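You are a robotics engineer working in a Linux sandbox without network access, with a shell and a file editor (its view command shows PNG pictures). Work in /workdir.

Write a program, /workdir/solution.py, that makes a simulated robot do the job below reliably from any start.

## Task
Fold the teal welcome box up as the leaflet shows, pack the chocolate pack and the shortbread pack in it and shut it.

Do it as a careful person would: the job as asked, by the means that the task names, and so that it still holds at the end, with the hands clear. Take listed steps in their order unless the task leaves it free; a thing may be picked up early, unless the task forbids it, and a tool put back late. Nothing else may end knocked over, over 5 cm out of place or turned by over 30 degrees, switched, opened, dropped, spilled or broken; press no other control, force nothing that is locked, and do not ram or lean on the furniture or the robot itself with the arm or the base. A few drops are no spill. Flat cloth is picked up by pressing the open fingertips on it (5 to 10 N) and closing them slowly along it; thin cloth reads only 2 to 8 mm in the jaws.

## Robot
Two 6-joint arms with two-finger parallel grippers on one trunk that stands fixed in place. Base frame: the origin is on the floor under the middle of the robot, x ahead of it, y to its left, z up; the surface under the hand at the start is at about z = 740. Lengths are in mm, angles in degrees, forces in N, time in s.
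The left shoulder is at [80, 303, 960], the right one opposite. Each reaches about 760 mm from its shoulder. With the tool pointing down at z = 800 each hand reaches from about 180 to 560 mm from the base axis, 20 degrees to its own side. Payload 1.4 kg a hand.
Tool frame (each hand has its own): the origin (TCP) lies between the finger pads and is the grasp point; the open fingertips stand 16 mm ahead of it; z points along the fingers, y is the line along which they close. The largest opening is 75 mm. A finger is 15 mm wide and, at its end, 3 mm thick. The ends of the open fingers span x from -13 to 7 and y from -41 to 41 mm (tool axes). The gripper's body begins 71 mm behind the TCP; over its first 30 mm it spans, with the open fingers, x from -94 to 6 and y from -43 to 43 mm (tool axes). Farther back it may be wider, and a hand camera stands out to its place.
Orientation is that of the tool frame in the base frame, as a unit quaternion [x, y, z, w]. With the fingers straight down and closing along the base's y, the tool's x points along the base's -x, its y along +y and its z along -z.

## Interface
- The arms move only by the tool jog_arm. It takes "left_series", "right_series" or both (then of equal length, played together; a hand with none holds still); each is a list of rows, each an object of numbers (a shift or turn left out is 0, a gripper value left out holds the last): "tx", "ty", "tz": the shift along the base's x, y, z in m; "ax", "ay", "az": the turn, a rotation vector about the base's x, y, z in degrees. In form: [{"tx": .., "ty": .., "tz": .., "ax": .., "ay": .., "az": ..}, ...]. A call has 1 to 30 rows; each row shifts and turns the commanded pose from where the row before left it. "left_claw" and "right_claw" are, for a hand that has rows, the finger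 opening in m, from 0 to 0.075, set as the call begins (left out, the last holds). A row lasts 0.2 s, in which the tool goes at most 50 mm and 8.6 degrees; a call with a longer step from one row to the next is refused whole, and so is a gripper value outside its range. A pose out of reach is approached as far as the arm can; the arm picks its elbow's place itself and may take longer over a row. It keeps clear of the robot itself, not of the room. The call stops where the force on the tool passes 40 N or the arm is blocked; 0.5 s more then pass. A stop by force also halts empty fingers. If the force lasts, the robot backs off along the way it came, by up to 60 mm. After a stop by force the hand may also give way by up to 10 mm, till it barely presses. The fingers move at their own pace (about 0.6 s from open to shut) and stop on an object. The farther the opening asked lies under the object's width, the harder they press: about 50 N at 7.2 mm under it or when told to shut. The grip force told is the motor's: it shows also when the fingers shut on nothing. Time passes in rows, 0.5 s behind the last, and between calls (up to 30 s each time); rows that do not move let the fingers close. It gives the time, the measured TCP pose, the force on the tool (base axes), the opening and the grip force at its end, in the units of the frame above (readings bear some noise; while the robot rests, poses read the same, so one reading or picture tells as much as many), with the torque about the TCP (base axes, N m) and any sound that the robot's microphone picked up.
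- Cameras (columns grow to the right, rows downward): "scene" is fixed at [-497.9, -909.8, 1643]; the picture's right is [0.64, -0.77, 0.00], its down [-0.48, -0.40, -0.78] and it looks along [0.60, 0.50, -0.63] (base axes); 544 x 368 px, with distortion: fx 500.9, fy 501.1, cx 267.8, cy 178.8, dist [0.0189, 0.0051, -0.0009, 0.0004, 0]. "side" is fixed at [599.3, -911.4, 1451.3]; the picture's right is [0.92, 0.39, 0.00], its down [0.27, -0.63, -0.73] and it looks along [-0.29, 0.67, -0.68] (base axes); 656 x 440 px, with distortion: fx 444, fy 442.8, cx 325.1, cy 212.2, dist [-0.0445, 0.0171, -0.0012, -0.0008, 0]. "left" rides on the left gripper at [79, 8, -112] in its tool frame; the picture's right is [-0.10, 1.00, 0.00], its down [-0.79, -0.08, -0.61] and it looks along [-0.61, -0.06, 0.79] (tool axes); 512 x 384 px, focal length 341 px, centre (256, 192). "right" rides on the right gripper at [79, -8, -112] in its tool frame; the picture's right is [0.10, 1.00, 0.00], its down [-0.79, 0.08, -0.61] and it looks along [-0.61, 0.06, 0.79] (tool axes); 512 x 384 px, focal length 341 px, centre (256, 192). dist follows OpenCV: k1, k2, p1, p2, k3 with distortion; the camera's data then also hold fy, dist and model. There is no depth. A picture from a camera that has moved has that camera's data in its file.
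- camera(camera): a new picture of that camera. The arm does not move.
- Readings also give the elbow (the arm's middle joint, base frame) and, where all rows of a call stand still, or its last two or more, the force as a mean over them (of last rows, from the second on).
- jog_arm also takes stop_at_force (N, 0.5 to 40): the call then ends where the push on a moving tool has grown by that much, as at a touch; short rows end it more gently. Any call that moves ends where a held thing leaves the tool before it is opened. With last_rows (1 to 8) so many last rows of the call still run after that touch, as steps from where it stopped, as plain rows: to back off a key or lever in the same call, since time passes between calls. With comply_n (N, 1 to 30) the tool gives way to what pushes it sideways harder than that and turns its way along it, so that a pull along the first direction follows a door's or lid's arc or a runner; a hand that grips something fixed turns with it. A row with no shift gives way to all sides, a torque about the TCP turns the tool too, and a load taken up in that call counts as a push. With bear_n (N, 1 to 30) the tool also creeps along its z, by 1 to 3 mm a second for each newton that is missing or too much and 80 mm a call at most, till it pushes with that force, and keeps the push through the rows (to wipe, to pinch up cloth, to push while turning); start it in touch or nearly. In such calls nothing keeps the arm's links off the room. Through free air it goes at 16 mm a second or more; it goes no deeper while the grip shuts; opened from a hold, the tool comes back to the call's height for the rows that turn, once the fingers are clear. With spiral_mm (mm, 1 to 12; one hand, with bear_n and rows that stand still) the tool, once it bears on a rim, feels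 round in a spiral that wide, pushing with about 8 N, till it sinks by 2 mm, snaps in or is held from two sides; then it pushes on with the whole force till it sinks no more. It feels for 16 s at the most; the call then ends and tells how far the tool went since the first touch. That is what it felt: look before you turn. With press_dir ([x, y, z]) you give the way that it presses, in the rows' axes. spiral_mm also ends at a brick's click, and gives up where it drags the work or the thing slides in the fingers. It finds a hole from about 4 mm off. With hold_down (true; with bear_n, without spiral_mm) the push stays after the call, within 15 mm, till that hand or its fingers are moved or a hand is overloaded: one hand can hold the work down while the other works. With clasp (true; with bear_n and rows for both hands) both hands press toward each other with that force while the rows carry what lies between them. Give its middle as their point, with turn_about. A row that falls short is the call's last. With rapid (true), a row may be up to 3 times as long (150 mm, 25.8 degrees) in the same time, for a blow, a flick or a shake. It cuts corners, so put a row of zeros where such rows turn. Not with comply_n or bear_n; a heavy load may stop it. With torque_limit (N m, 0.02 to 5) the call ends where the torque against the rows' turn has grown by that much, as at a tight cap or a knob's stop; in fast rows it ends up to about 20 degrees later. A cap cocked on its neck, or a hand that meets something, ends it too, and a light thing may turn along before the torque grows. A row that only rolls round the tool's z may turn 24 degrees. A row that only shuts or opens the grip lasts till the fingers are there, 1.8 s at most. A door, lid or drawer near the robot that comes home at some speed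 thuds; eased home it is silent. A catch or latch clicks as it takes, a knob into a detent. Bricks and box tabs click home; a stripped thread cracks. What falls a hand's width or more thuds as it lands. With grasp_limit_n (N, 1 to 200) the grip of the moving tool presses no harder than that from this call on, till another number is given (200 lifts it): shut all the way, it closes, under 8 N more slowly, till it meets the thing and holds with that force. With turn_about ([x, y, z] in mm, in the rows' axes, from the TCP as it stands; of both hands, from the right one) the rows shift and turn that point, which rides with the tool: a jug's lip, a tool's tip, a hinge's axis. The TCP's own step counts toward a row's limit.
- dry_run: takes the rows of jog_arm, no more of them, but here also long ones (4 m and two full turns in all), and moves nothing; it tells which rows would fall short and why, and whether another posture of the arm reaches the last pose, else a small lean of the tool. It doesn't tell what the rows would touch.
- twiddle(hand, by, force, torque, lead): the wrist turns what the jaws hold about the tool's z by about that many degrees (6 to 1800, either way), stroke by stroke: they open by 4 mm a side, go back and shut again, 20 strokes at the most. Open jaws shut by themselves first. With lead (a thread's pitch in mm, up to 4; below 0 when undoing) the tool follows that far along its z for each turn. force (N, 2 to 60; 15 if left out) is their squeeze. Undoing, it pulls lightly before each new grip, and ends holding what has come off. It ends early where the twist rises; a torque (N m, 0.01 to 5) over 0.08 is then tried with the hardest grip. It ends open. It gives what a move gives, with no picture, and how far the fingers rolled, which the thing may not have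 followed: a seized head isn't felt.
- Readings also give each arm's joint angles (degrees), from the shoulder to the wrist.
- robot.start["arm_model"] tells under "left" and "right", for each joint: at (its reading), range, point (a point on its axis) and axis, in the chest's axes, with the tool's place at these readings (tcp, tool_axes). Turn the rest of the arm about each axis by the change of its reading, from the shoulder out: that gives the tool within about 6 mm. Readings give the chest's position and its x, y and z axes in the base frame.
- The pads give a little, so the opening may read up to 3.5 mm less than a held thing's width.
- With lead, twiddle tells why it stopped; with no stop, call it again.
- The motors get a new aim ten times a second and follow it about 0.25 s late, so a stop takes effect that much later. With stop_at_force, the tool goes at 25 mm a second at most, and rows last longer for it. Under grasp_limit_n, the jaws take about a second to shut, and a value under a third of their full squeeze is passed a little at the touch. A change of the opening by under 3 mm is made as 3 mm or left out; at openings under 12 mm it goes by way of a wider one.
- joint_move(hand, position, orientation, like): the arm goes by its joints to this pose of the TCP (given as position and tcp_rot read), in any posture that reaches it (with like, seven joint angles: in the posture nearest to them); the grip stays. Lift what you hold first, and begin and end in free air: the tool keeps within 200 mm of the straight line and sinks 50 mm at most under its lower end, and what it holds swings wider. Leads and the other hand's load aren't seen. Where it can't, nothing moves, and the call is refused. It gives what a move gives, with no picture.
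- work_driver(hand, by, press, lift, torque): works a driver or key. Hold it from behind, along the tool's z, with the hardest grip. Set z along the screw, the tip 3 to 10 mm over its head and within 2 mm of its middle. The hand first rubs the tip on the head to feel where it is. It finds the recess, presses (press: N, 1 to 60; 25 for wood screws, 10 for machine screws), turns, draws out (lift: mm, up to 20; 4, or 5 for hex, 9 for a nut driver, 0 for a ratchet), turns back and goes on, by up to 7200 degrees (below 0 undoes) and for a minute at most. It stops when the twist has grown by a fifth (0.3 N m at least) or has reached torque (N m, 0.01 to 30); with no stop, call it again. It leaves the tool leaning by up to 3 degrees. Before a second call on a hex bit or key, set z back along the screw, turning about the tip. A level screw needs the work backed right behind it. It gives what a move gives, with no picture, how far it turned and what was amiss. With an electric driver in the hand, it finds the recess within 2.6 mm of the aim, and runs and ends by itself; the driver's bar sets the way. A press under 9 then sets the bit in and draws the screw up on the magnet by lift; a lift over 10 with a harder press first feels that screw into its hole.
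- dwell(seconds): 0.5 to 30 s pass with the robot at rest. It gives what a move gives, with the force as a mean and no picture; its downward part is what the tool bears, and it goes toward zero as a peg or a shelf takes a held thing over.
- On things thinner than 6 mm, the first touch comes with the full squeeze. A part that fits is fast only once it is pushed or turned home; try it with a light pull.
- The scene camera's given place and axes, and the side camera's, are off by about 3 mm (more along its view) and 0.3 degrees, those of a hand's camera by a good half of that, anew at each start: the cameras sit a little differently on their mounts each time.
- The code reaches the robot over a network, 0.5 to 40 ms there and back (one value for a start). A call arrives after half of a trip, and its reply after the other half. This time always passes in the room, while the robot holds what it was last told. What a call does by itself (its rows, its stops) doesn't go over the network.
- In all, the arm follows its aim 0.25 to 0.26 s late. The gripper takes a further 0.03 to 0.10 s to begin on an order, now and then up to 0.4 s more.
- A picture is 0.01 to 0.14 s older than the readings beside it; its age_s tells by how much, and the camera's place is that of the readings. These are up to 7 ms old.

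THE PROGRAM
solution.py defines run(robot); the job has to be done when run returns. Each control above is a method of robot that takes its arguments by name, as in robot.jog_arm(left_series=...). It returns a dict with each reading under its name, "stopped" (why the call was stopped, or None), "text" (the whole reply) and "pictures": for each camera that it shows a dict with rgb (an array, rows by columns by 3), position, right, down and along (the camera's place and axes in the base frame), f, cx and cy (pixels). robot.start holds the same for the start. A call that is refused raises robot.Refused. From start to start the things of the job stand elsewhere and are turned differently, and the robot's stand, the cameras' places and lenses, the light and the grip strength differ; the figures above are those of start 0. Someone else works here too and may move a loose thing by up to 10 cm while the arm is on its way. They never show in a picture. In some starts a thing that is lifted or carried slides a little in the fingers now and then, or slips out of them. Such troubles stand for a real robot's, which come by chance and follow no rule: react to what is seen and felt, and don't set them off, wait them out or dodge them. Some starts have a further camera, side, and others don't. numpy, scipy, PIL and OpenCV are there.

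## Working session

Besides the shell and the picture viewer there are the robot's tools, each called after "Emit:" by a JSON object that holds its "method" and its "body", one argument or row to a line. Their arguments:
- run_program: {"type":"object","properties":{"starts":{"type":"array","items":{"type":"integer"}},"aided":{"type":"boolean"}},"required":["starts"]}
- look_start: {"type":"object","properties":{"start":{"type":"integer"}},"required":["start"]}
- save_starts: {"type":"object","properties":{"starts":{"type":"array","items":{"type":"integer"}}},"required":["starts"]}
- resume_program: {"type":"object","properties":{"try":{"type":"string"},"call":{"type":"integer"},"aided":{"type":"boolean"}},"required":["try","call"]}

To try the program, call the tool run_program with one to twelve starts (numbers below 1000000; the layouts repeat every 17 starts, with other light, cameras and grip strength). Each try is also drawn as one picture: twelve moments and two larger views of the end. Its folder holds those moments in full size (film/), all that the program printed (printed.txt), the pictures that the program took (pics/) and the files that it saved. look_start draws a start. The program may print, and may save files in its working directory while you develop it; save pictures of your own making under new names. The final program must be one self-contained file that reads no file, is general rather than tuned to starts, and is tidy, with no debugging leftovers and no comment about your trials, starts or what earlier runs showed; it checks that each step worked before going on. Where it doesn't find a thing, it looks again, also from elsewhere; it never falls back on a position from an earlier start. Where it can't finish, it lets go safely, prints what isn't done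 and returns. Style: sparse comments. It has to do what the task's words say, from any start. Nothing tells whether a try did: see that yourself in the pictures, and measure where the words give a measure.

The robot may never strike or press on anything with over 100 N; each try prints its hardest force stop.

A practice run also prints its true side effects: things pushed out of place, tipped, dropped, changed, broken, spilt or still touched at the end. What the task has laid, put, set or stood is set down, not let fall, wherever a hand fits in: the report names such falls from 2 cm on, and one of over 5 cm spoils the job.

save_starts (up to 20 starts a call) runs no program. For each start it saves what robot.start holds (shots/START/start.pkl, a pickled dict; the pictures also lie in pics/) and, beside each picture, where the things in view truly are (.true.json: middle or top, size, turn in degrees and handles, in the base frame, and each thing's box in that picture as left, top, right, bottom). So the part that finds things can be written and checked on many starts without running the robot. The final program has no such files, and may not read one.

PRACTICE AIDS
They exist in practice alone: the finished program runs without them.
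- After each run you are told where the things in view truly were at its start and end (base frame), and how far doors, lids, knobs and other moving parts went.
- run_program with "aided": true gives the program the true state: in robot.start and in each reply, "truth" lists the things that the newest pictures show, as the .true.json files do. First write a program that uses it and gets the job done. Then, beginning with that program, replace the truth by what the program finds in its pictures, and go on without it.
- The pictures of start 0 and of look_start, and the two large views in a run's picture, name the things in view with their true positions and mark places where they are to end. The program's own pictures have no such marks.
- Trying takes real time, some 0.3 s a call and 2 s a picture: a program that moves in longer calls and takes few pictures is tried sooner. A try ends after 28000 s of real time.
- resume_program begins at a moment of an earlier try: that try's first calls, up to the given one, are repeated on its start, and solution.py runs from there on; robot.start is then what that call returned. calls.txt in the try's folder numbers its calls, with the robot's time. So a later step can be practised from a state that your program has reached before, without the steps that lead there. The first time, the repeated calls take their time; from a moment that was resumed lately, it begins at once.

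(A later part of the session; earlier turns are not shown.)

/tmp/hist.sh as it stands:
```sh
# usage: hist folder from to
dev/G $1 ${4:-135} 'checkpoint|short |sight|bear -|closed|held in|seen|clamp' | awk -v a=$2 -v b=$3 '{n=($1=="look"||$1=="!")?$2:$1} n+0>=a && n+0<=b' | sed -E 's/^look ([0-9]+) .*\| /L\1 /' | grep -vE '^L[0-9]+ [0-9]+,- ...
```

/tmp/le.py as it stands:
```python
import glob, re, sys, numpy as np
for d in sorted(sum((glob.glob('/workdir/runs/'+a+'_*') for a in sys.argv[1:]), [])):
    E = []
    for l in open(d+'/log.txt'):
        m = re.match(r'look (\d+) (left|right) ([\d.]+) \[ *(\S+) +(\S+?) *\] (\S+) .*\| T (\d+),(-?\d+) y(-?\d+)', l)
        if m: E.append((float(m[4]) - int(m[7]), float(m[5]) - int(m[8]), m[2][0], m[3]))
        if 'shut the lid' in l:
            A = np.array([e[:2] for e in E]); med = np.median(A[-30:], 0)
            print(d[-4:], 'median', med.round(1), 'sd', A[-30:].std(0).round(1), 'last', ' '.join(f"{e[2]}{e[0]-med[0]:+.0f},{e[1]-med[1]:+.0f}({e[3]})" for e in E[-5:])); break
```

```bash
cd /workdir/dev; cat front.py packs.py; cat harness.py xb.py x21.py
```

```text
from ears import *


class Roll(Crease):
    """One fingertip pushes the inner wall over and down, the jaws close on the doubled wall, and the hand's heel presses it home."""
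    hand, flip, reach, heel = 'left', -1, 36.0, np.array([-94, 0, -60.0])

    def __init__(self, cell, tilt, shift):
        super().__init__(cell.belief.state, 'front', shift)
        self.tilt, self.options = tilt, (tilt, shift)
        self.R = frame(-UP - np.tan(21 * RAD) * self.axis, self.out)
        self.corner, self.front, self.bend = lowest_corner(self.R, [0])[0], cell.belief.angle('front'), cell.bend()
        self.wide = 54 if self.bend < 80 else 45
        self.cost = abs(shift - 55) / 40 + abs(tilt - 30) / 60

    def tip(self, width):
        return np.array([self.corner, self.flip * width / 2, 16])

    def touch(self, front, bend, gap=0.0):
        reach = np.interp(front, (40, 90), (24, self.reach))
        return (self.origin + 49.2 * self.along(front) + 6.7 * self.along(front + np.clip(bend - 8, 0, 90)) +
                reach * self.along(front + bend) - (HALF + gap) * self.along(front + bend + 90))

    def pose(self, front, bend, gap=0.0):
        R = rot(-self.axis * self.tilt * np.clip((125 - bend) / 65, 0, 1) * RAD) @ self.R
        return self.touch(front, bend, gap) - R @ self.tip(self.wide), R

    def behind(self, front, gap=0.0):
        """The outer fingertip at the front wall."""
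        R = rot(-self.axis * self.tilt * RAD) @ self.R
        return self.origin + 41 * self.along(front) - (HALF + gap) * self.along(front + 90) - R @ self.tip(-68), R

    def clamp(self, width, inside, height=18.0):
        """The inner fingertip so far inside the front wall's crease."""
        return self.origin - inside * self.out + height * UP - self.R @ self.tip(width), self.R

    def outline(self, shared=False):
        if self.bend > 160:
            return [(*self.clamp(34, 20, 85), 34, 0 * UP), (*self.clamp(34, 20), 34, -12 * UP)]
        first = (*self.pose(self.front, self.bend, 30), self.wide) if self.bend < 80 else (*self.behind(self.front, 12), 68)
        return [(*first, 0 * UP), (*self.clamp(12, 10), 12, -8 * UP)] + [(*self.pose(90, bend), self.wide, -12 * UP) for bend in (70, 95, 140)]


class Front(Ears):
    def bend(self):
        """How far the inner wall is turned against the front wall."""
        return self.belief.angle('top') + self.belief.angle('inner')

    def locked(self):
        """Whether both tabs have clicked, or else the inner wall has stayed down through several pressings."""
        return self.heard.count('click') > 1 or self.pressings > 2

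    def raise_front(self):
        """Carry the front wall up by the inner wall's edge, and then bend it well over at its top."""
        hand = self.work('raise the front', lambda: [
            Scoop(self, 'top', self.bend(), 'left', flip, lean, 0,
                  [({'top': low, 'inner': 0}, 0, 0), ({'top': 77}, 0, 0), ({'front': 90, 'top': 12}, 3, 7), ({'front': 50, 'top': 52}, 0, 0),
                   ({'front': 26, 'top': high}, -2, 8), ({'front': 40, 'top': 62, 'inner': 5}, 0, 0)], abs(lean) / 200 + (low - high) / 60, 4)
            for flip in (1, -1) for low in (65, 72) for high in (109, 116, 122) for lean in range(-45, 46, 15)],
            FRONT, lambda: self.weights('right', [(x, y) for x in (-30, 0, 30) for y in (-25, 0, 20)], 16))
        return self.check(hand, 'front')

    def stand_front(self, roll):
        """Push the front wall upright, by its inner wall or, if that is far over, from behind; give the bend that results."""
        hand = roll.hand
        if roll.bend < 80:
            self.travel(hand, *roll.pose(roll.front, roll.bend, 30), roll.wide)
            self.go(hand, *roll.pose(roll.front, roll.bend, 4), 10)
            self.follow({hand: [roll.pose(*stage) for stage in np.linspace((roll.front, roll.bend), (90, 80), 16)]})
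        else:
            p, R = roll.behind(roll.front, 12)
            self.travel(hand, p - 45 * R[:, 2], R, 68)
            self.go(hand, p, R, 10)
            self.follow({hand: [roll.behind(front) for front in np.linspace(roll.front, 94, 9)]})
            self.note('behind', hand)
            self.go(hand, *roll.pose(90, min(roll.bend, 128)), 6, claw=roll.wide)
        self.note('stood', hand)

    def turn_in(self, roll, hold):
        """Push the inner wall down, as hard as it takes; give how far inside the fingertip ends."""
        hand, force, tip = roll.hand, 2.0, roll.tip(roll.wide)
        for bend in [bend for bend in (92, 104, 116, 128) if bend > roll.bend] + [140]:
            way = roll.along(bend + 180)
            for _ in range(7):
                try:
                    self.follow({hand: [(*roll.pose(90, bend), force * way)]}, point=tip)
                except Slip:
                    self.bear(hold)
                p, R = self.arms[hand].pose()
                short = (roll.touch(90, bend) - p - R @ tip) @ way
                force = np.clip(force + np.clip(short / 5, -3, 2.5), 0, 18)
                if short < 5:
                    break
            self.note(f'roll {bend}', None, self.in_box(p + R @ tip), f'f {force:.1f} short {short:.0f}')
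        return (roll.origin - p - R @ tip) @ roll.out

    def press_home(self, roll, inside):
        """Close the jaws on the doubled wall, and press on its top till the tabs click into their slots."""
        hand, arm = roll.hand, self.arms[roll.hand]
        for width in (47, 40, 33, 27, 21, 15, 10):
            if width < arm.width:
                inside = min(inside - 0.5, width - HALF)
                with suppress(Slip):
                    self.follow({hand: [(*roll.clamp(width, inside), -3 * UP)]}, {hand: width})
                self.note(f'clamp {width}', hand, arm.grip, self.heard)
                if arm.width > 35 and arm.grip > 20:
                    return
        if arm.width > 12:
            self.grip(hand, 3)
        self.wait(8)
        self.note('waited', hand, arm.grip)
        for force, width in [(7, 5), (14, 10), (20, 10), (25, 10), (30, 10)] + [(30, 5), (30, 10), (30, 5), (30, 10), (15, 14), (30, 10)] * 2:
            self.heel(roll, [force] * 3, width)
            if self.locked():
                self.heel(roll, [force] * 3, 22)
                return self.heel(roll, ramp(force, 30, 4), 34)

    def heel(self, roll, forces, width):
        """Press on the wall's top with the heel of the hand, the fingers on either side of the wall."""
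        with suppress(Slip):
            self.follow({roll.hand: [(*roll.clamp(34, 20, 14), -force * (UP + 0.2 * roll.out)) for force in forces]}, {roll.hand: width}, point=roll.heel)
            self.wait(2.5)
        self.note(f'down {forces[-1]:.0f}', roll.hand, self.arms[roll.hand].grip, self.arms[roll.hand].force, self.heard)

    def straddle(self, roll):
        self.travel(roll.hand, *roll.clamp(34, 20, 85), 34)
        self.go(roll.hand, *roll.clamp(34, 20, 24), 8)

    def lift_heel(self, roll):
        with suppress(Slip):
            self.follow({roll.hand: [(*roll.clamp(34, 20), -force * UP) for force in (16, 8, 0)]}, point=roll.heel)
        with suppress(Slip):
            self.grip(roll.hand, max(36, self.arms[roll.hand].width + 12))
        self.go(roll.hand, *roll.clamp(34, 20, 125), 12)

    def seat_front(self):
        """Press the inner wall back down: each grip on the doubled wall works its tabs a little out of their slots."""
        self.squeezes = 0
        roll, _ = self.plan('press the inner wall down', lambda: [Roll(self, 30, shift) for shift in (45, 55, 62)], NAMES)
        self.straddle(roll)
        self.heel(roll, (4, 8), 34)
        if self.arms[roll.hand].pose()[0][2] > roll.clamp(34, 20, 30)[0][2]:
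            raise Trouble('the front wall has come undone')
        self.heel(roll, (12, 16, 20), 34)
        self.heel(roll, (24, 27, 30, 30), 34)
        self.lift_heel(roll)
        self.note('off', roll.hand)
        self.locate(roll.hand)

    def roll_front(self):
        ys, force = ((50, 106, 160), 14) if self.bend() < 80 else ((10, 30, 50), 18)
        roll, hold = self.plan('roll the inner wall in', lambda: [Roll(self, tilt, shift) for tilt in (28, 35) for shift in (45, 55, 62)],
                               NAMES, lambda: self.weights('right', [(x, y) for x in (-40, 0, 40) for y in ys], force))
        hand = roll.hand
        if roll.bend > 160:
            self.straddle(roll)
            self.press_home(roll, 20)
        else:
            self.stand_front(roll)
            self.press_home(roll, self.turn_in(roll, hold))
        self.lift_heel(roll)
        self.unhold(hold)
        self.note('off', hand)
        if self.locked():
            self.squeezes = 0
            for name in FRONT + ['side+', 'side-', 'front ear+', 'front ear-']:
                self.belief.expect(name, 90, 4)
            return self.locate(hand)
        self.pressings += 1
        self.review_front(hand)

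    def review_front(self, hand):
        """See whether the front wall and its inner wall have sprung back, and how far."""
        self.belief.loosen(4, 2, 5)
        self.review(hand, FRONT, [(50, 40, 12), (52, 35, 70), (52, 62, 50), (90, 84, 96), (45, 10, 40), (0, 20, 10), (20, 42, 65)])
        if self.bend() > 160:
            return self.locate(hand)
        self.check(hand, 'front', 15)
        self.check(hand, 'inner', 20)
        if self.bend() < 160:
            self.heard, self.pressings = '', 0
from shut import *

# ---------------------------------------------------------------- the packs


class Carry:
    """A pack taken across its width and set down at a goal."""

    def __init__(self, pack, goal, hand, flip, lean, shift, laps):
        self.hand, self.pack, self.goal, self.options = hand, pack, goal, (hand, flip, lean, shift, laps)
        along = heading(pack.yaw / RAD)
        self.R = frame(-UP + np.tan(lean * RAD) * along, flip * np.cross(UP, along))
        self.p = pack.centre - np.sign(lean) * shift * along - self.R @ [-3, 0, 8]
        self.p[2] = pack.centre[2] - pack.size[2] / 2 + 4 - self.R[2] @ lowest_corner(self.R, [0])
        self.turn, self.width = (goal.yaw - pack.yaw) % np.pi - laps * np.pi, pack.size[1]
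        self.opening = 75 if pack.centre[2] - pack.size[2] / 2 < TABLE + 1 else self.width + 12
        self.cost = abs(lean) / 60 + abs(self.turn) / 20 + shift / 40

    def load(self, t, height=0.0):
        return self.pack.moved(*(t * (self.goal.centre - self.pack.centre) + height * UP), t * self.turn)

    def pose(self, t, height=0.0):
        R = rz(t * self.turn)
        return self.load(t, height).centre + R @ (self.p - self.pack.centre), R @ self.R

    def outline(self):
        return [(*self.pose(0, height), self.opening, 0 * UP) for height in (0, 60)] + [
            (*self.pose(t, height), self.width + 8, 0 * UP) for t, height in ((0.33, 70), (0.67, 70), (1, 70), (1, 0))]


class Rake(Hold):
    """Shut fingertips set behind a pack's long side, which take it along."""

    def __init__(self, cell, pack, way, shift, turn, lean, spin):
        top = pack.centre[2] + pack.size[2] / 2
        side = np.r_[(pack.centre - unit(way) * pack.size[1] / 2 + shift * heading(pack.yaw / RAD))[:2], top - 12]
        super().__init__(cell, 0, 'left', np.linspace(side, side + way, 9), turn, lean, spin)
        fingers = hand_cloud(0) @ self.R.T + self.p
        self.path -= unit(way) * (((fingers[fingers[:, 2] < top + 3] - side) @ unit(way)).max() + 5)
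        self.p, self.way, self.cost = self.path[0], way, abs(shift) / 100 + lean / 100


class Packer(Closer):
    def sight_pack(self, name, views):
        """Take the best sight of a pack in these views as its place, and tell how good it is."""
        pack, share = max((find_pack(view, name) for view in views if view), key=lambda found: found[1], default=(None, 0))
        if share > 0.3:
            if np.abs(self.in_box(pack.centre)[:2]).max() < 85:
                pack, share = max((find_pack(view, name, TABLE + 2 * HALF) for view in views if view), key=lambda found: found[1])
            self.packs[name] = pack or self.packs.get(name)
        self.note('sight', name and None, name, round(share, 2), self.robot.pack_error(name, pack))
        return share

    def spot_pack(self, name):
        """Look at a pack from close by; where it is not at its place, look round for it."""
        for tries in range(7):
            if name in self.packs and self.sight_pack(name, [self.peer('left', self.packs[name].centre, 210 + 20 * tries)]) > 0.86 - 0.05 * tries:
                return self.packs[name]
            if tries or name not in self.packs:
                at = ((380, 200), (520, 100), (330, -30), (420, 380), (480, -120), (250, 150), (620, 200))[tries]
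                self.sight_pack(name, [self.peer('left', at, 360, OVERVIEW), self.belief.view('scene', self.picture('scene'))])
        raise Trouble(f'the {name} pack is not to be seen')

    def carries(self, name, goal):
        pack = self.packs.pop(name)
        moves = self.choose([Carry(pack, goal, hand, flip, lean, shift, laps) for hand in SIGN for flip in (1, -1)
                             for lean in range(-40, 41, 10) for shift in (0, 28) for laps in (0, 1)], ()) if pack.size[2] < 30 else []
        self.packs[name] = pack
        return moves

    def carry(self, name, goal):
        """Move a pack to a goal. If no hand can, it is first carried or raked nearer to the left hand."""
        pack = self.packs[name]
        stops = [pack.moved(x - pack.centre[0], y - pack.centre[1], TABLE + pack.size[2] / 2 - pack.centre[2], 0)
                 for x, y in ((300, 170), (330, 100), (420, 170), (400, 100), (270, 220), (480, 120))]
        stops = [stop for stop in stops if np.linalg.norm(stop.centre - pack.centre) > 50 and self.has_room(stop, 15)]
        moves = next(filter(None, (self.carries(name, end) for end in [goal] + stops)), None)
        if not moves:
            return self.rake(name)
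        move = moves[0]
        hand, arm = move.hand, self.arms[move.hand]
        self.note('carry', None, name, move.options, round(move.fit, 2))
        self.park(OTHER[hand])
        self.travel(hand, *move.pose(0, 60), move.opening)
        self.go(hand, *move.pose(0, 26), 12)
        self.settle(hand, *move.pose(0, 26), 2.5, 3)
        self.go(hand, *move.pose(0), 8)
        self.grip(hand, move.width + 4, 1)
        self.grip(hand, move.width - 3.5)
        self.note('took', hand, arm.grip)
        if arm.grip < 5 or abs(arm.width - move.width + 1.5) > 4:
            self.grip(hand, move.opening)
            raise Trouble(f'the {name} pack was missed')
        p, R = arm.pose()
        move.p = move.p + np.outer(*[heading(pack.yaw / RAD)] * 2) @ (p - move.p) + UP * (p - move.p)[2]
        try:
            if not self.ferry(name, move, 0, 1):
                self.ferry(name, move, 1, 0)
        except Trouble:
            with suppress(Trouble):
                p, R = arm.pose()
                if arm.grip > 5 and arm.width > 40 and p[2] > move.p[2] + 8:
                    self.go(hand, np.r_[p[:2], move.p[2]], R, 5, stop_at_force=12)
            raise
        self.grip(hand, move.width + 8, 2)
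        p, R = arm.pose()
        self.go(hand, p + 75 * UP, R, 12)

    def ferry(self, name, move, start, end):
        """Take the held pack low over what lies on its way and set it down; tell whether it came right down."""
        hand = move.hand
        del self.packs[name]
        things = self.space(hand, ()).things.data
        steps = np.linspace(start, end, int(max(np.linalg.norm(move.goal.centre - move.pack.centre) / 18, abs(move.turn) / RAD / 6)) + 2)
        under = [(np.abs((things - load.centre) @ rz(load.yaw))[:, :2] < load.size[:2] / 2 + 30).all(1) & (things[:, 2] < TABLE + 60)
                 for load in map(move.load, steps)]
        heights = [things[near, 2].max(initial=TABLE) - TABLE + 17 for near in under]
        self.packs[name] = move.load(start)
        self.go(hand, *move.pose(start, heights[0]), 10, force=UP)
        for part in np.array_split(np.arange(len(steps)), len(steps) // 5 + 1):
            self.packs[name] = move.load(steps[part[len(part) // 2]])
            self.follow({hand: [move.pose(steps[k], max(heights[max(k - 1, 0):k + 2])) for k in part]}, force={hand: UP}, rest=0)
        self.packs[name] = move.load(end)
        for height in (heights[-1], 8):
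            self.go(hand, *move.pose(end, height), 10, force=UP)
            self.settle(hand, *move.pose(end, height), 2.5, 3)
        self.go(hand, *move.pose(end, -2), 5, force=-UP)
        self.note('carried', hand, self.arms[hand].grip, self.arms[hand].pose()[0][2] - move.pose(end)[0][2])
        return self.arms[hand].pose()[0][2] < move.pose(end, 12)[0][2]

    def rake(self, name):
        """Rake a pack toward the left hand's reach; one that stands on its edge falls flat by that."""
        pack = self.packs.pop(name)
        aside = heading(pack.yaw / RAD + 90)
        aside *= np.sign(aside @ ([350, 250, TABLE] - pack.centre))
        ways = [far * aside for far in (70, 45, 25) if self.has_room(pack.moved(*(far * aside), 0), 6)][:1]
        rakes = self.choose([Rake(self, pack, way, shift, turn, lean, spin) for way in ways for shift in (-40, -20, 0, 20, 40)
                             for turn in (-30, 0, 30) for lean in (0, 20, 35, 42, 48) for spin in (90, 180, 270)], ())
        self.packs[name] = pack
        if not rakes:
            raise Trouble(f'the {name} pack is out of reach')
        self.note('pull', None, name, rakes[0].way, rakes[0].options, round(rakes[0].fit, 2), rakes[0].cost)
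        self.park('right')
        self.slide(rakes[:1])
        self.packs[name] = pack.moved(*(0.7 * rakes[0].way), 0)

    def has_room(self, pack, gap):
        """Whether a pack would lie on the table and clear of all else."""
        corners = pack.corners()
        others = cKDTree(np.vstack([self.fixtures, box_cloud(self.belief.place, self.belief.angles)] +
                                   [surface(other.corners(), 6) for other in self.packs.values() if other.size[0] != pack.size[0]]))
        return corners[:, 0].min() > self.rim[0] + 8 and corners[:, 1].max() < self.rim[1] - 8 and others.query(surface(corners, 12))[0].min() > gap

    def clear_table(self):
        """Put the packs aside, out of the way of the folding."""
        for _ in range(8):
            names = [name for name, pack in self.packs.items() if pack.corners()[:, 1].min() < 235]
            if not names:
                return
            name = max(names, key=lambda name: self.packs[name].centre[1])
            self.spot_pack(name)
            size = PACKS[name]
            goals = [Pack(size, [x, y, TABLE + size[2] / 2], 0) for y in (330, 305, 280, 268, 400) for x in (350, 490, 400, 440, 300)]
            goals = [goal for goal in goals if self.has_room(goal, 24)]
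            if not goals:
                raise Trouble(f'there is no room for the {name} pack')
            self.carry(name, goals[0])
            self.spot_pack(name)
        raise Trouble('the packs stay in the way')

    def stowed(self, name):
        corners = self.in_box(self.packs[name].corners())
        return self.packs[name].size[2] < 30 and np.abs(corners[:, 0]).max() < 80 and -66 < corners[:, 1].min() and corners[:, 1].max() < 72

    def stow(self, name):
        """Lay a pack in the tray, in that half which the other leaves free."""
        others = [self.in_box(pack.centre) for other, pack in self.packs.items() if other != name and other not in self.loose()]
        self.locate('left')
        pack = self.spot_pack(name)
        if not self.stowed(name):
            x = -37 * (np.sign(others[0][0]) if others else 1 if name in self.loose() else -np.sign(self.in_box(pack.centre)[0]))
            self.carry(name, Pack(PACKS[name], self.spot(x, 4, 2 * HALF + PACKS[name][2] / 2), self.belief.place[2] + np.pi / 2))
            self.spot_pack(name)


OVERVIEW = (-0.55, 0, 0.83)


import pickle as _pk, copy as _cp, os as _os
np.set_printoptions(precision=1, suppress=True, linewidth=200)
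_LOG = open('log.txt', 'w'); MOCK = bool(_os.environ.get('MOCK'))
def log(*a):
    print(*a, file=_LOG, flush=True)
class Spy:
    def __init__(self, robot, n=0):
        self._r, self.n, self.start, self.Refused = robot, n, robot.start, robot.Refused
        self.truth, self.trace, self.job, self.t, self.loud, self.said = {}, [], None, 0, 0, {}
        self.note(robot.start)
    def note(self, r):
        for t in r.get('truth') or []:
            self.truth[t['name'].replace('teal welcome ', '')] = t
    def __getattr__(self, name):
        f = getattr(self._r, name)
        def call(**k):
            r = f(**k); self.n += 1; self.note(r); self.t = r.get('time', self.t)
            extra = [l for l in r['text'].split('\n') if l and not l.startswith(('stops so far', 'time', 'left_', 'right_', 'chest', 'right joints', 'left joints', 'taken', 'stops so far'))]
            if extra:
                self.loud = getattr(self, 'loud', 0) + 1 if 'out of reach' in extra[0] else 0
                if self.loud < 4: log('   !', self.n, name, ' | '.join(extra).replace('out of reach, approached as far as the arm can', 'short')[:260])
            self.trace.append((self.n, name, k, {a: b for a, b in r.items() if a != 'pictures'}, {h: (a.cmd, a.push.copy(), a.synced) for h, a in self.job.arms.items()} if self.job else None))
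            return r
        return call
    SHORT = {'right side': 'side+', 'left side': 'side-', 'right front ear': 'front ear+', 'left front ear': 'front ear-', 'right back ear': 'back ear+', 'left back ear': 'back ear-', 'front wall': 'front', 'wall top': 'top', 'inner wall': 'inner', 'back wall': 'back', 'lid': 'lid', 'lid flap': 'flap', 'right lid wing': 'wing+', 'left lid wing': 'wing-'}
    def angles(self):
        return {s: self.truth['box ' + n]['now'] for n, s in self.SHORT.items() if 'box ' + n in self.truth}
    def pack_error(self, name, pack):
        t = self.truth.get(name + ' pack')
        if not t or not pack: return '-'
        return f"err {(pack.centre - t['centre']).round(0)} {(pack.yaw / RAD - t['yaw'] + 90) % 180 - 90:.0f} true {t['centre']} y{t['yaw']:.0f} t{t['tilt']}"
    def tell(self):
        b = self.truth.get('box')
        if not b: return ''
        return f"T {b['centre'][0]:.0f},{b['centre'][1]:.0f} y{b['yaw']:.0f} " + (f"z{b['centre'][2]:.0f} t{b['tilt']} " if b['tilt'] or b['centre'][2] > 743 else '') + self.news()
    def news(self):
        out = {k: v for k, v in self.angles().items() if abs(v - self.said.get(k, 0)) > 1.6}; self.said.update(out)
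        return ' '.join(f"{k.replace('ront ','').replace('ack ','')}={v:.0f}" for k, v in out.items())
def save(job, tag, say=True):
    d = {'arms': {h: dict(a.__dict__) for h, a in job.arms.items()}, 'x': job.belief.x, 'P': job.belief.P, 'n': job.robot.n, 'truth': job.robot.truth,
         'job': {k: v for k, v in job.__dict__.items() if k not in ('arms', 'belief', 'robot', 'packs')}, 'packs': {n: dict(p.__dict__) for n, p in job.packs.items()}}
    _pk.dump(d, open(f'ck_{tag}.pkl', 'wb'))
    if say: log('== checkpoint', tag, 'call', job.robot.n, 't', job.robot.t)
def load(cls, robot, path):
    d = _pk.load(open(path, 'rb')); job = cls.__new__(cls); job.__dict__.update(d['job'])
    job.robot = Spy(robot, d['n']); job.robot.truth = {**d['truth'], **job.robot.truth}; job.robot.job = job; job.arms = {}
    for h, a in d['arms'].items():
        job.arms[h] = Arm.__new__(Arm); job.arms[h].__dict__.update({k: v for k, v in a.items() if not hasattr(Arm, k)})
    job.packs = {}
    for n, p in d.get('packs', {}).items(): job.packs[n] = Pack.__new__(Pack); job.packs[n].__dict__.update(p)
    job.holder = None; job.pressings = getattr(job, 'pressings', 0); job.creased = getattr(job, 'creased', set()); job.squeezes = getattr(job, 'squeezes', 0); job.rim = getattr(job, 'rim', np.array([150, 500.])); job.belief = Belief(job.arms, job.packs); job.belief.x, job.belief.P = d['x'], d['P']; job.belief.calibrate()
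    if MOCK: robot.adopt(job)
    return job
def finish(job):
    _pk.dump(job.robot.trace, open('trace.pkl', 'wb'))

_look = Cell.look
def _logged_look(self, name, *sweep):
    if MOCK: return 1
    pic = self.picture(name)
    _pk.dump((name, pic, {h: dict(a.__dict__) for h, a in self.arms.items()}, self.belief.x.copy(), self.belief.P.copy(), dict(self.robot.truth)), open(f'v{self.robot.n:03d}.pkl', 'wb'))
    v, share = self.belief.update(name, pic, *sweep)
    log('look', self.robot.n, name, round(share, 2), self.belief.place[:2], round(self.belief.place[2] / RAD, 1), 'err', ' '.join(f"{k.replace('ront ','').replace('ack ','')}{self.belief.angle(k) - v:+.0f}" for k, v in self.robot.angles().items() if abs(self.belief.angle(k) - v) > 2.5), '|', self.robot.tell())
    return share
Cell.look = _logged_look
def snap(self, name):
    if MOCK: return
    pic = self.picture(name)
    _pk.dump((name, pic, {h: dict(a.__dict__) for h, a in self.arms.items()}, self.belief.x.copy(), self.belief.P.copy(), dict(self.robot.truth)), open(f'v{self.robot.n:03d}.pkl', 'wb'))
Cell.snap = snap
def _note(self, tag, P=None, *more):
    s = ''
    if hasattr(P, 'foot'):
        A = self.arms[P.hand]; t = P.tips(A) - P.origin
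        s = f"in {t[0] @ P.out:.1f} {t[0][2]:.1f} out {t[1] @ P.out:.1f} {t[1][2]:.1f} w {A.width} g {A.grip} F {A.force[2]:.0f}"
    elif isinstance(P, str):
        A = self.arms[P]; p, R = A.pose(); s = f'tip {self.in_box(p + 16 * R[:, 2])} w {A.width}'
    log(self.robot.n, tag, s, *more, self.robot.tell())
Cell.note = _note
def tell_angles(J, guess={}):
    for n, a in (guess if MOCK else J.robot.angles()).items(): J.belief.expect(n, a, 1.5)
_check = Cell.check
def _told_check(J, hand, name, spread=10.0):
    if MOCK: J.survey(hand); return J.belief.angle(name)
    n = J.robot.n; _check(J, hand, name, spread)
    log('   seen', name, round(J.belief.angle(name)), 'true', round(J.robot.angles().get(name, -99)), 'in', J.robot.n - n)
    return J.belief.angle(name)
Cell.check = _told_check
def begin(robot):
    robot = Spy(robot); J = Job(robot); robot.job = J
    return J
def resume(robot, path):
    J = load(Job, robot, '/workdir/runs/' + path)
    for a in J.arms.values():
        if not MOCK and a.hand + '_position' in robot.start: a.read(robot.start)
    return J
def guarded(J, f):
    import traceback, time
    t = time.process_time()
    try: f()
    except Trouble as e: log('END', e)
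    except Exception: log(traceback.format_exc())
    finally: log('cpu', round(time.process_time() - t), 'calls', J.robot.n, 'time', J.robot.t); finish(J)
def run(robot):
    J = begin(robot)
    def f():
        J.explore(); save(J, 'cal'); J.finish()
    guarded(J, f)
```

```bash
cd /workdir; bash /tmp/hist.sh 092_start1732 1139 1260 260 | head -60; python3 /tmp/le.py 092
```

```text
1139 move the box ('left', -1, 30, 0, {'place': array([400. , 10. , 3.3])}) None 0.83 397,10 y180 
1142 shut tip [-92.3 4. 30. ] w 2.1 52.2 398,10 y180 
1143 stage 1 tip [-88.6 -14.9 30.5] w 2.1 394,13 y-171 
1147 shut the lid (1, -30, 12) (-20, -30, 60, 270) 0.41 394,13 y-171 
1160 pinned tip [-14.8 -76.4 49.2] w 0.0 [-19.9 -75.2 46.5] 394,13 y-171 
1166 narrow tip [ 1.9 -51.4 122.2] w 63.8 394,13 y-171 bear-=88 back=90 lid=60
1167 hook tip [-14.9 -76.5 49. ] w 0.0 [152. 80.] [ 6.8 -70.1 102.8] [ -2.6 -68.3 106.9] 394,13 y-171 back=84 lid=68 flap=77
1168 hook tip [-14.8 -76.4 49.1] w 0.0 [152. 97.] [ 6.8 -62.6 97.9] [ -2. -61.2 105.7] 394,13 y-171 flap=89
1169 hook tip [-14.8 -76.4 49. ] w 0.0 [152. 114.] [ 6.8 -53.8 95.5] [ -0.4 -57.7 106.1] 394,13 y-171 flap=93
1170 hook tip [-14.8 -76.4 49. ] w 0.0 [152. 114.] [ 6.8 -53.8 95.5] [ 0.1 -57.1 105.4] 394,13 y-171 flap=95
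1171 hook tip [-14.8 -76.3 49. ] w 0.0 [152. 114.] [ 6.8 -53.8 95.5] [ 0.9 -58.1 102.7] 394,13 y-171 
1172 hook tip [-14.8 -76.3 49. ] w 0.0 [152. 114.] [ 6.8 -53.8 95.5] [ 1.4 -57.5 102.1] 394,13 y-171 lid=69
1173 hook tip [-14.8 -76.4 49. ] w 0.0 [158. 112.] [ 6.8 -58.7 82.7] [ 2.1 -62.6 86.8] 394,13 y-171 lid=75
1174 hook tip [-14.8 -76.3 49. ] w 0.0 [158. 112.] [ 6.8 -58.7 82.7] [ 1.8 -61.4 87.4] 394,13 y-171 
1175 hook tip [-14.8 -76.3 49. ] w 0.0 [163. 110.] [ 6.8 -62. 71.6] [ 1.9 -63.4 79.6] 394,13 y-171 lid=76 flap=99
1176 hook tip [-14.9 -76.3 48.9] w 0.0 [169. 108.] [ 6.8 -64.5 57.6] [ 1.9 -64. 71.7] 394,13 y-171 back=86 flap=101
1177 hook tip [-14.9 -76.3 48.9] w 0.0 [169. 108.] [ 6.8 -64.5 57.6] [ 1.8 -63.8 71.7] 394,13 y-171 
1178 hook tip [-14.9 -76.3 48.9] w 0.0 [169. 108.] [ 6.8 -64.5 57.6] [ 1.7 -63.7 71.7] 394,13 y-171 
1179 hook tip [-14.9 -76.3 48.9] w 0.0 [169. 108.] [ 6.8 -64.5 57.6] [ 1.7 -63.7 71.8] 394,13 y-171 
1180 unhooked tip [ 2.6 -33. 85.2] w 63.8 394,13 y-171 
1183 home 3 tip [ -1.3 -43.8 66.6] w 63.8 [-6.6 -9.4 5.6] 401,18 y-172 back=90 lid=86 flap=38 wing+=88
1184 home 5 tip [ -1.2 -43.6 66. ] w 63.8 [-6.9 -8.1 7.2] 401,18 y-172 
1185 home 8 tip [ -1.4 -43. 64.5] w 63.6 [-7.1 -7.3 10.2] 401,18 y-172 flap=30
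1187 free tip [ -2.3 -40.1 213.5] w 63.8 401,18 y-172 bear-=86 lid=52 flap=43 wing+=86
1191 review [ 81. 83. -46. -78. -41. -17. 19. 20.] 401,18 y-172 bear+=86 back=51
1193 review [325. 261. 127. 1. -38. 39. 126. 129.] 401,18 y-172 
1195 review [551. 482. 269. 75. -57. 69. 198. 181.] 401,18 y-172 
1203 shut the lid (1, -30, 12) (-20, -15, 60, 270) 0.41 401,18 y-172 
1214 pinned tip [-25.3 -72.5 47.6] w 0.0 [-19.9 -75.5 45. ] 401,18 y-172 
1219 narrow tip [ 1.8 -21.3 147.3] w 66.6 402,22 y-172 bear-=117 lid=57 flap=47 wing-=94
 ! 1220 jog_arm stopped in row 3 (right hand): the held thing left the tool
1220 hook tip [-25.9 -74.1 51.4] w 0.0 [152. 66.] [ 6.8 -74.7 108. ] [ -1.5 -51.8 136.2] 402,22 y-172 flap=66 wing+=88 wing-=97
1222 hook tip [-25.9 -74. 51.6] w 0.0 [152. 90.] [ 6.8 -65.7 99.5] [ -0.8 -50.6 120.2] 402,22 y-172 side+=92 bear+=111 bear-=101 flap=80 wing+=92
1223 hook tip [-25.9 -73.9 51.6] w 0.0 [152. 114.] [ 6.8 -53.8 95.5] [ -2.1 -38.4 115.7] 403,22 y-172 back=74 flap=99
 ! 1224 jog_arm stopped in row 2 (right hand): the held thing left the tool
1224 hook tip [-26.1 -74. 51.8] w 0.0 [158. 112.] [ 6.8 -58.7 82.7] [ -8.8 -28.9 100. ] 403,22 y-172 flap=113
1226 hook tip [-26.1 -74. 51.9] w 0.0 [163. 110.] [ 6.8 -62. 71.6] [ -6.8 -30.8 90.7] 403,22 y-172 back=76 lid=59
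1227 hook tip [-26.1 -74. 51.9] w 0.0 [169. 108.] [ 6.8 -64.5 57.6] [ -4.5 -32.5 84.4] 403,22 y-172 flap=111 wing-=95
1228 hook tip [-26. -74. 51.9] w 0.0 [169. 108.] [ 6.8 -64.5 57.6] [ -4.7 -34.3 82.8] 403,22 y-172 back=79
1229 hook tip [-26. -74. 51.9] w 0.0 [169. 108.] [ 6.8 -64.5 57.6] [ -3.9 -35.1 81.9] 402,23 y-171 
1230 hook tip [-26. -74. 51.9] w 0.0 [169. 108.] [ 6.8 -64.5 57.6] [ -3.4 -35.4 81.4] 402,22 y-171 
1231 unhooked tip [-3.9 4.6 92.1] w 65.5 402,23 y-172 flap=136 wing+=90
1235 home 3 tip [-6.8 -0. 91.9] w 65.7 [-8.4 -9.7 20.6] 406,26 y-172 bear+=89 bear-=89
1236 home 5 tip [-6.9 -0.1 91.6] w 65.7 [-5.9 -8.2 22.4] 406,27 y-172 
1237 home 8 tip [-7.1 -0.3 90.6] w 65.9 [-6.5 -7. 25.3] 407,27 y-172 
 ! 1239 jog_arm stopped in row 7 (right hand): the held thing left the tool
1239 TROUBLE stopped in row 7 (right hand): the held thing left the tool 397,79 y-174 lid=52 flap=81 wing+=86
1248 review [ -4. -22. 196. 116. -2. -49. 10.] 397,79 y-174 bear-=87 back=46 lid=50
1250 review [-32. 124. 336. 229. 133. -85. -55.] 397,79 y-174 
1700 median [-3.   7.8] sd [1.6 1.9] last r+2,+2(0.98) l+2,+2(0.84) l+2,+1(0.89) l+2,+1(0.99) l+4,+3(0.88)
1702 median [0.9 7.4] sd [1.3 1.3] last l+0,-1(0.65) l-1,-0(0.76) l-1,-0(0.7) l-1,+2(0.82) l+2,-0(0.78)
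1703 median [-7.5  7.8] sd [1.1 1.1] last r+0,-1(0.99) l+1,-0(0.85) l+1,-0(0.89) l+0,-0(0.96) l+3,-0(0.9)
1704 median [ 0.5 -2.4] sd [1.6 1.3] last r+3,+2(0.95) l+2,+1(0.86) l+2,+0(0.95) l+1,-0(0.97) l+2,+3(0.89)
1705 median [-3.   4.6] sd [1.4 1.1] last r-1,+0(0.95) l+0,-0(0.91) l+0,-0(0.87) l-0,+0(0.93) l+1,+1(0.79)
1723 median [-1.8  3.4] sd [1.5 1.5] last r-1,-2(0.97) l-1,-1(0.94) l-0,-1(0.99) l-1,-1(0.91) l+3,+2(0.96)
1725 median [5.6 3.1] sd [1.4 2.9] last l+1,-0(0.75) l+1,-0(0.93) l+1,-0(0.66) l+0,+1(0.77) l+5,+0(0.89)
1726 median [5.3 5.3] sd [2.2 1.3] last r+4,+2(0.96) l+2,-1(0.96) l+0,-1(0.94) l+0,+0(0.96) r+1,+3(0.82)
1732 median [ 2.8 -3.4] sd [1.4 1.8] last l+0,-2(0.85) l-0,-1(0.94) l-1,-1(0.89) l-1,-1(0.94) l-4,-3(0.78)
```

```bash
cd /workdir; cat /tmp/hk.py; python3 /tmp/hk.py 092; grep -E "^[0-9]+ (hook|unhooked|narrow|pinned|home)" runs/092_start1726/log.txt | cut -c1-200; grep -E "^[0-9]+ (hook|unhooked|narrow|pinned|home)" runs/092_start1725/log.txt | cut -c1-200
```

```text
import glob, re, sys, pickle, numpy as np
for d in sorted(sum((glob.glob('/workdir/runs/'+a+'_*') for a in sys.argv[1:]), [])):
    tr = {t[0]:t for t in pickle.load(open(d+'/trace.pkl','rb'))}
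    out = {}
    for l in open(d+'/log.txt'):
        if 'shut the lid' in l: opt = re.search(r'\(.*\) [\d.]+', l)[0].replace(' ', ''); out = {}
        m = re.match(r'(\d+) hook .*w \S+ \[(.*?)\] \[(.*?)\] \[(.*?)\]', l)
        if m:
            T = {t['name'].replace('teal welcome box ',''): t.get('now') for t in tr[int(m[1])][3].get('truth') or []}
            b = tuple(float(x) for x in m[2].split()); e = np.array(m[4].split(), float) - np.array(m[3].split(), float)
            if b[1] > 100: out[b[0]] = f"{e[0]:.0f},{e[1]:.0f},{e[2]:.0f}:{T.get('back wall',0)+T.get('lid',0):.0f}/{T.get('lid flap',0):.0f}"
        m = re.match(r'(\d+) (unhooked|home 3)', l)
        if m:
            T = {t['name'].replace('teal welcome box ',''): t.get('now') for t in tr[int(m[1])][3].get('truth') or []}
            out[m[2]] = f"{T.get('back wall',0)+T.get('lid',0):.0f}/{T.get('lid flap',0):.0f}"
            if m[2] != 'unhooked': print(d[-4:], opt, ' '.join(out.values()))
1700 (1,-15,-12)(20,15,60,90)0.17 -0,1,1:153/108 2,0,-0:159/105 1,1,-0:163/105 1,1,1:168/104 177/99 182/87
1702 (1,-30,12)(-20,-15,60,270)0.41 1,2,-1:154/114 0,-0,-5:159/110 1,1,-3:164/110 1,1,-4:170/110 170/101 182/85
1703 (1,-30,12)(-20,-30,60,270)0.41 0,1,1:153/107 2,1,2:158/105 1,1,0:163/105 2,2,1:168/105 182/83 182/83
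1704 (1,-30,12)(-20,-15,60,270)0.41 -1,2,4:151/105 1,1,-1:159/104 1,2,-2:163/104 1,2,-1:168/104 180/87 182/86
1705 (1,-30,12)(-20,-30,60,270)0.41 -2,2,0:153/109 0,1,3:157/105 -0,1,2:162/105 1,2,0:169/105 182/84 182/84
1723 (1,-30,12)(-20,-15,60,270)0.41 -1,2,1:153/108 -0,0,2:158/105 0,1,2:162/105 0,1,0:169/104 175/111 182/86
1725 (1,-30,12)(-20,-15,60,270)0.23 -3,1,3:153/108 -2,2,1:158/108 -2,2,1:163/108 -1,2,-0:169/108 182/84 182/84
1726 (1,-15,-12)(20,15,60,90)0.17 -1,2,2:154/105 0,2,3:158/101 0,2,2:164/101 0,2,-1:171/99 182/84 182/84
1732 (1,-30,12)(-20,-30,60,270)0.41 -5,-4,7:154/94 -5,-3,5:160/95 -5,-1,8:162/99 -5,1,14:163/102 163/102 176/38
1732 (1,-30,12)(-20,-15,60,270)0.41 -9,15,20:132/99 -16,30,17:134/113 -14,31,19:135/112 -10,29,24:139/110 139/136 139/136
949 pinned tip [ 23.5 -74.3  47.9] w 0.0 [ 18.1 -77.4  45.3] T 395,0 y-171 
955 narrow tip [-16.9 -52.9 118.1] w 64.2 T 395,0 y-171 bear+=90 back=90 lid=63
956 hook tip [ 23.4 -74.2  47.5] w 0.0 [152.  79.] [-17.8 -70.3 101.5] [-19.  -69.4 101.7] T 395,0 y-171 back=88 lid=67 flap=74
957 hook tip [ 23.4 -74.1  47.5] w 0.0 [152.  97.] [-17.8 -62.7  96.5] [-19.9 -64.4  95.9] T 395,0 y-171 back=85 lid=71 flap=80
958 hook tip [ 23.4 -74.1  47.5] w 0.0 [152. 114.] [-17.8 -53.8  94.1] [-19.2 -51.4  95.8] T 395,0 y-171 flap=105
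959 hook tip [ 23.5 -74.1  47.4] w 0.0 [158. 112.] [-17.8 -58.6  81.3] [-17.5 -56.8  84.5] T 395,0 y-171 lid=73 flap=101
960 hook tip [ 23.4 -74.1  47.4] w 0.0 [163. 110.] [-17.8 -61.8  70.2] [-17.4 -60.   71.9] T 395,0 y-171 lid=78
961 hook tip [ 23.4 -74.1  47.4] w 0.0 [169. 108.] [-17.8 -64.1  56.2] [-17.3 -62.1  55.2] T 395,0 y-171 back=87 lid=84 flap=99
962 unhooked tip [-17.8 -32.6  58.1] w 63.9 T 396,-1 y-171 lid=95 flap=84 wing+=88 wing-=93
965 home 3 tip [-17.6 -32.9  57.1] w 64.2 [-6.5 -8.9  5.2] T 396,-1 y-171 
966 home 5 tip [-17.4 -32.9  56.6] w 64.2 [-5.9 -9.3  7.4] T 396,-1 y-171 
967 home 8 tip [-17.6 -33.1  56.3] w 63.9 [-6.  -6.6  9.6] T 396,-1 y-171 
1050 pinned tip [-10.4 -75.5  50.9] w 0.0 [-15.6 -75.7  48.2] T 388,4 y-172 
1056 narrow tip [  6.1 -50.2 118.1] w 64.0 T 387,4 y-172 back=90 lid=62
1057 hook tip [-10.3 -75.2  50.8] w 0.0 [152.  81.] [  6.8 -69.7 102.4] [  1.2 -66.6 100.9] T 387,4 y-172 back=84 lid=70 flap=80
1058 hook tip [-10.3 -75.1  50.8] w 0.0 [152.  97.] [  6.8 -62.3  97.8] [  1.8 -60.4 104. ] T 387,4 y-172 lid=68 flap=89
1059 hook tip [-10.3 -75.1  50.8] w 0.0 [152. 114.] [  6.8 -53.8  95.5] [  3.5 -52.8  98.2] T 387,4 y-172 flap=108
1060 hook tip [-10.3 -75.1  50.8] w 0.0 [158. 112.] [  6.8 -58.7  82.7] [  5.2 -56.5  83.4] T 387,4 y-172 lid=73
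1061 hook tip [-10.3 -75.   50.8] w 0.0 [163. 110.] [  6.8 -62.   71.6] [  5.2 -59.6  72.5] T 387,4 y-172 lid=77
1062 hook tip [-10.3 -75.   50.8] w 0.0 [169. 108.] [  6.8 -64.5  57.6] [  5.8 -62.1  57.3] T 387,4 y-172 back=86 lid=83
1063 unhooked tip [  7.  -31.4  57.7] w 64.0 T 387,4 y-172 lid=95 flap=84
1066 home 3 tip [  9.2 -33.5  57. ] w 64.0 [-5.1 -6.2  5.5] T 387,4 y-171 
1067 home 5 tip [  9.  -33.4  56.4] w 64.0 [-4.6 -6.2  7.4] T 387,4 y-171 
1068 home 8 tip [  9.  -33.4  56.1] w 64.0 [-6.  -6.9 12.1] T 388,4 y-171 
```

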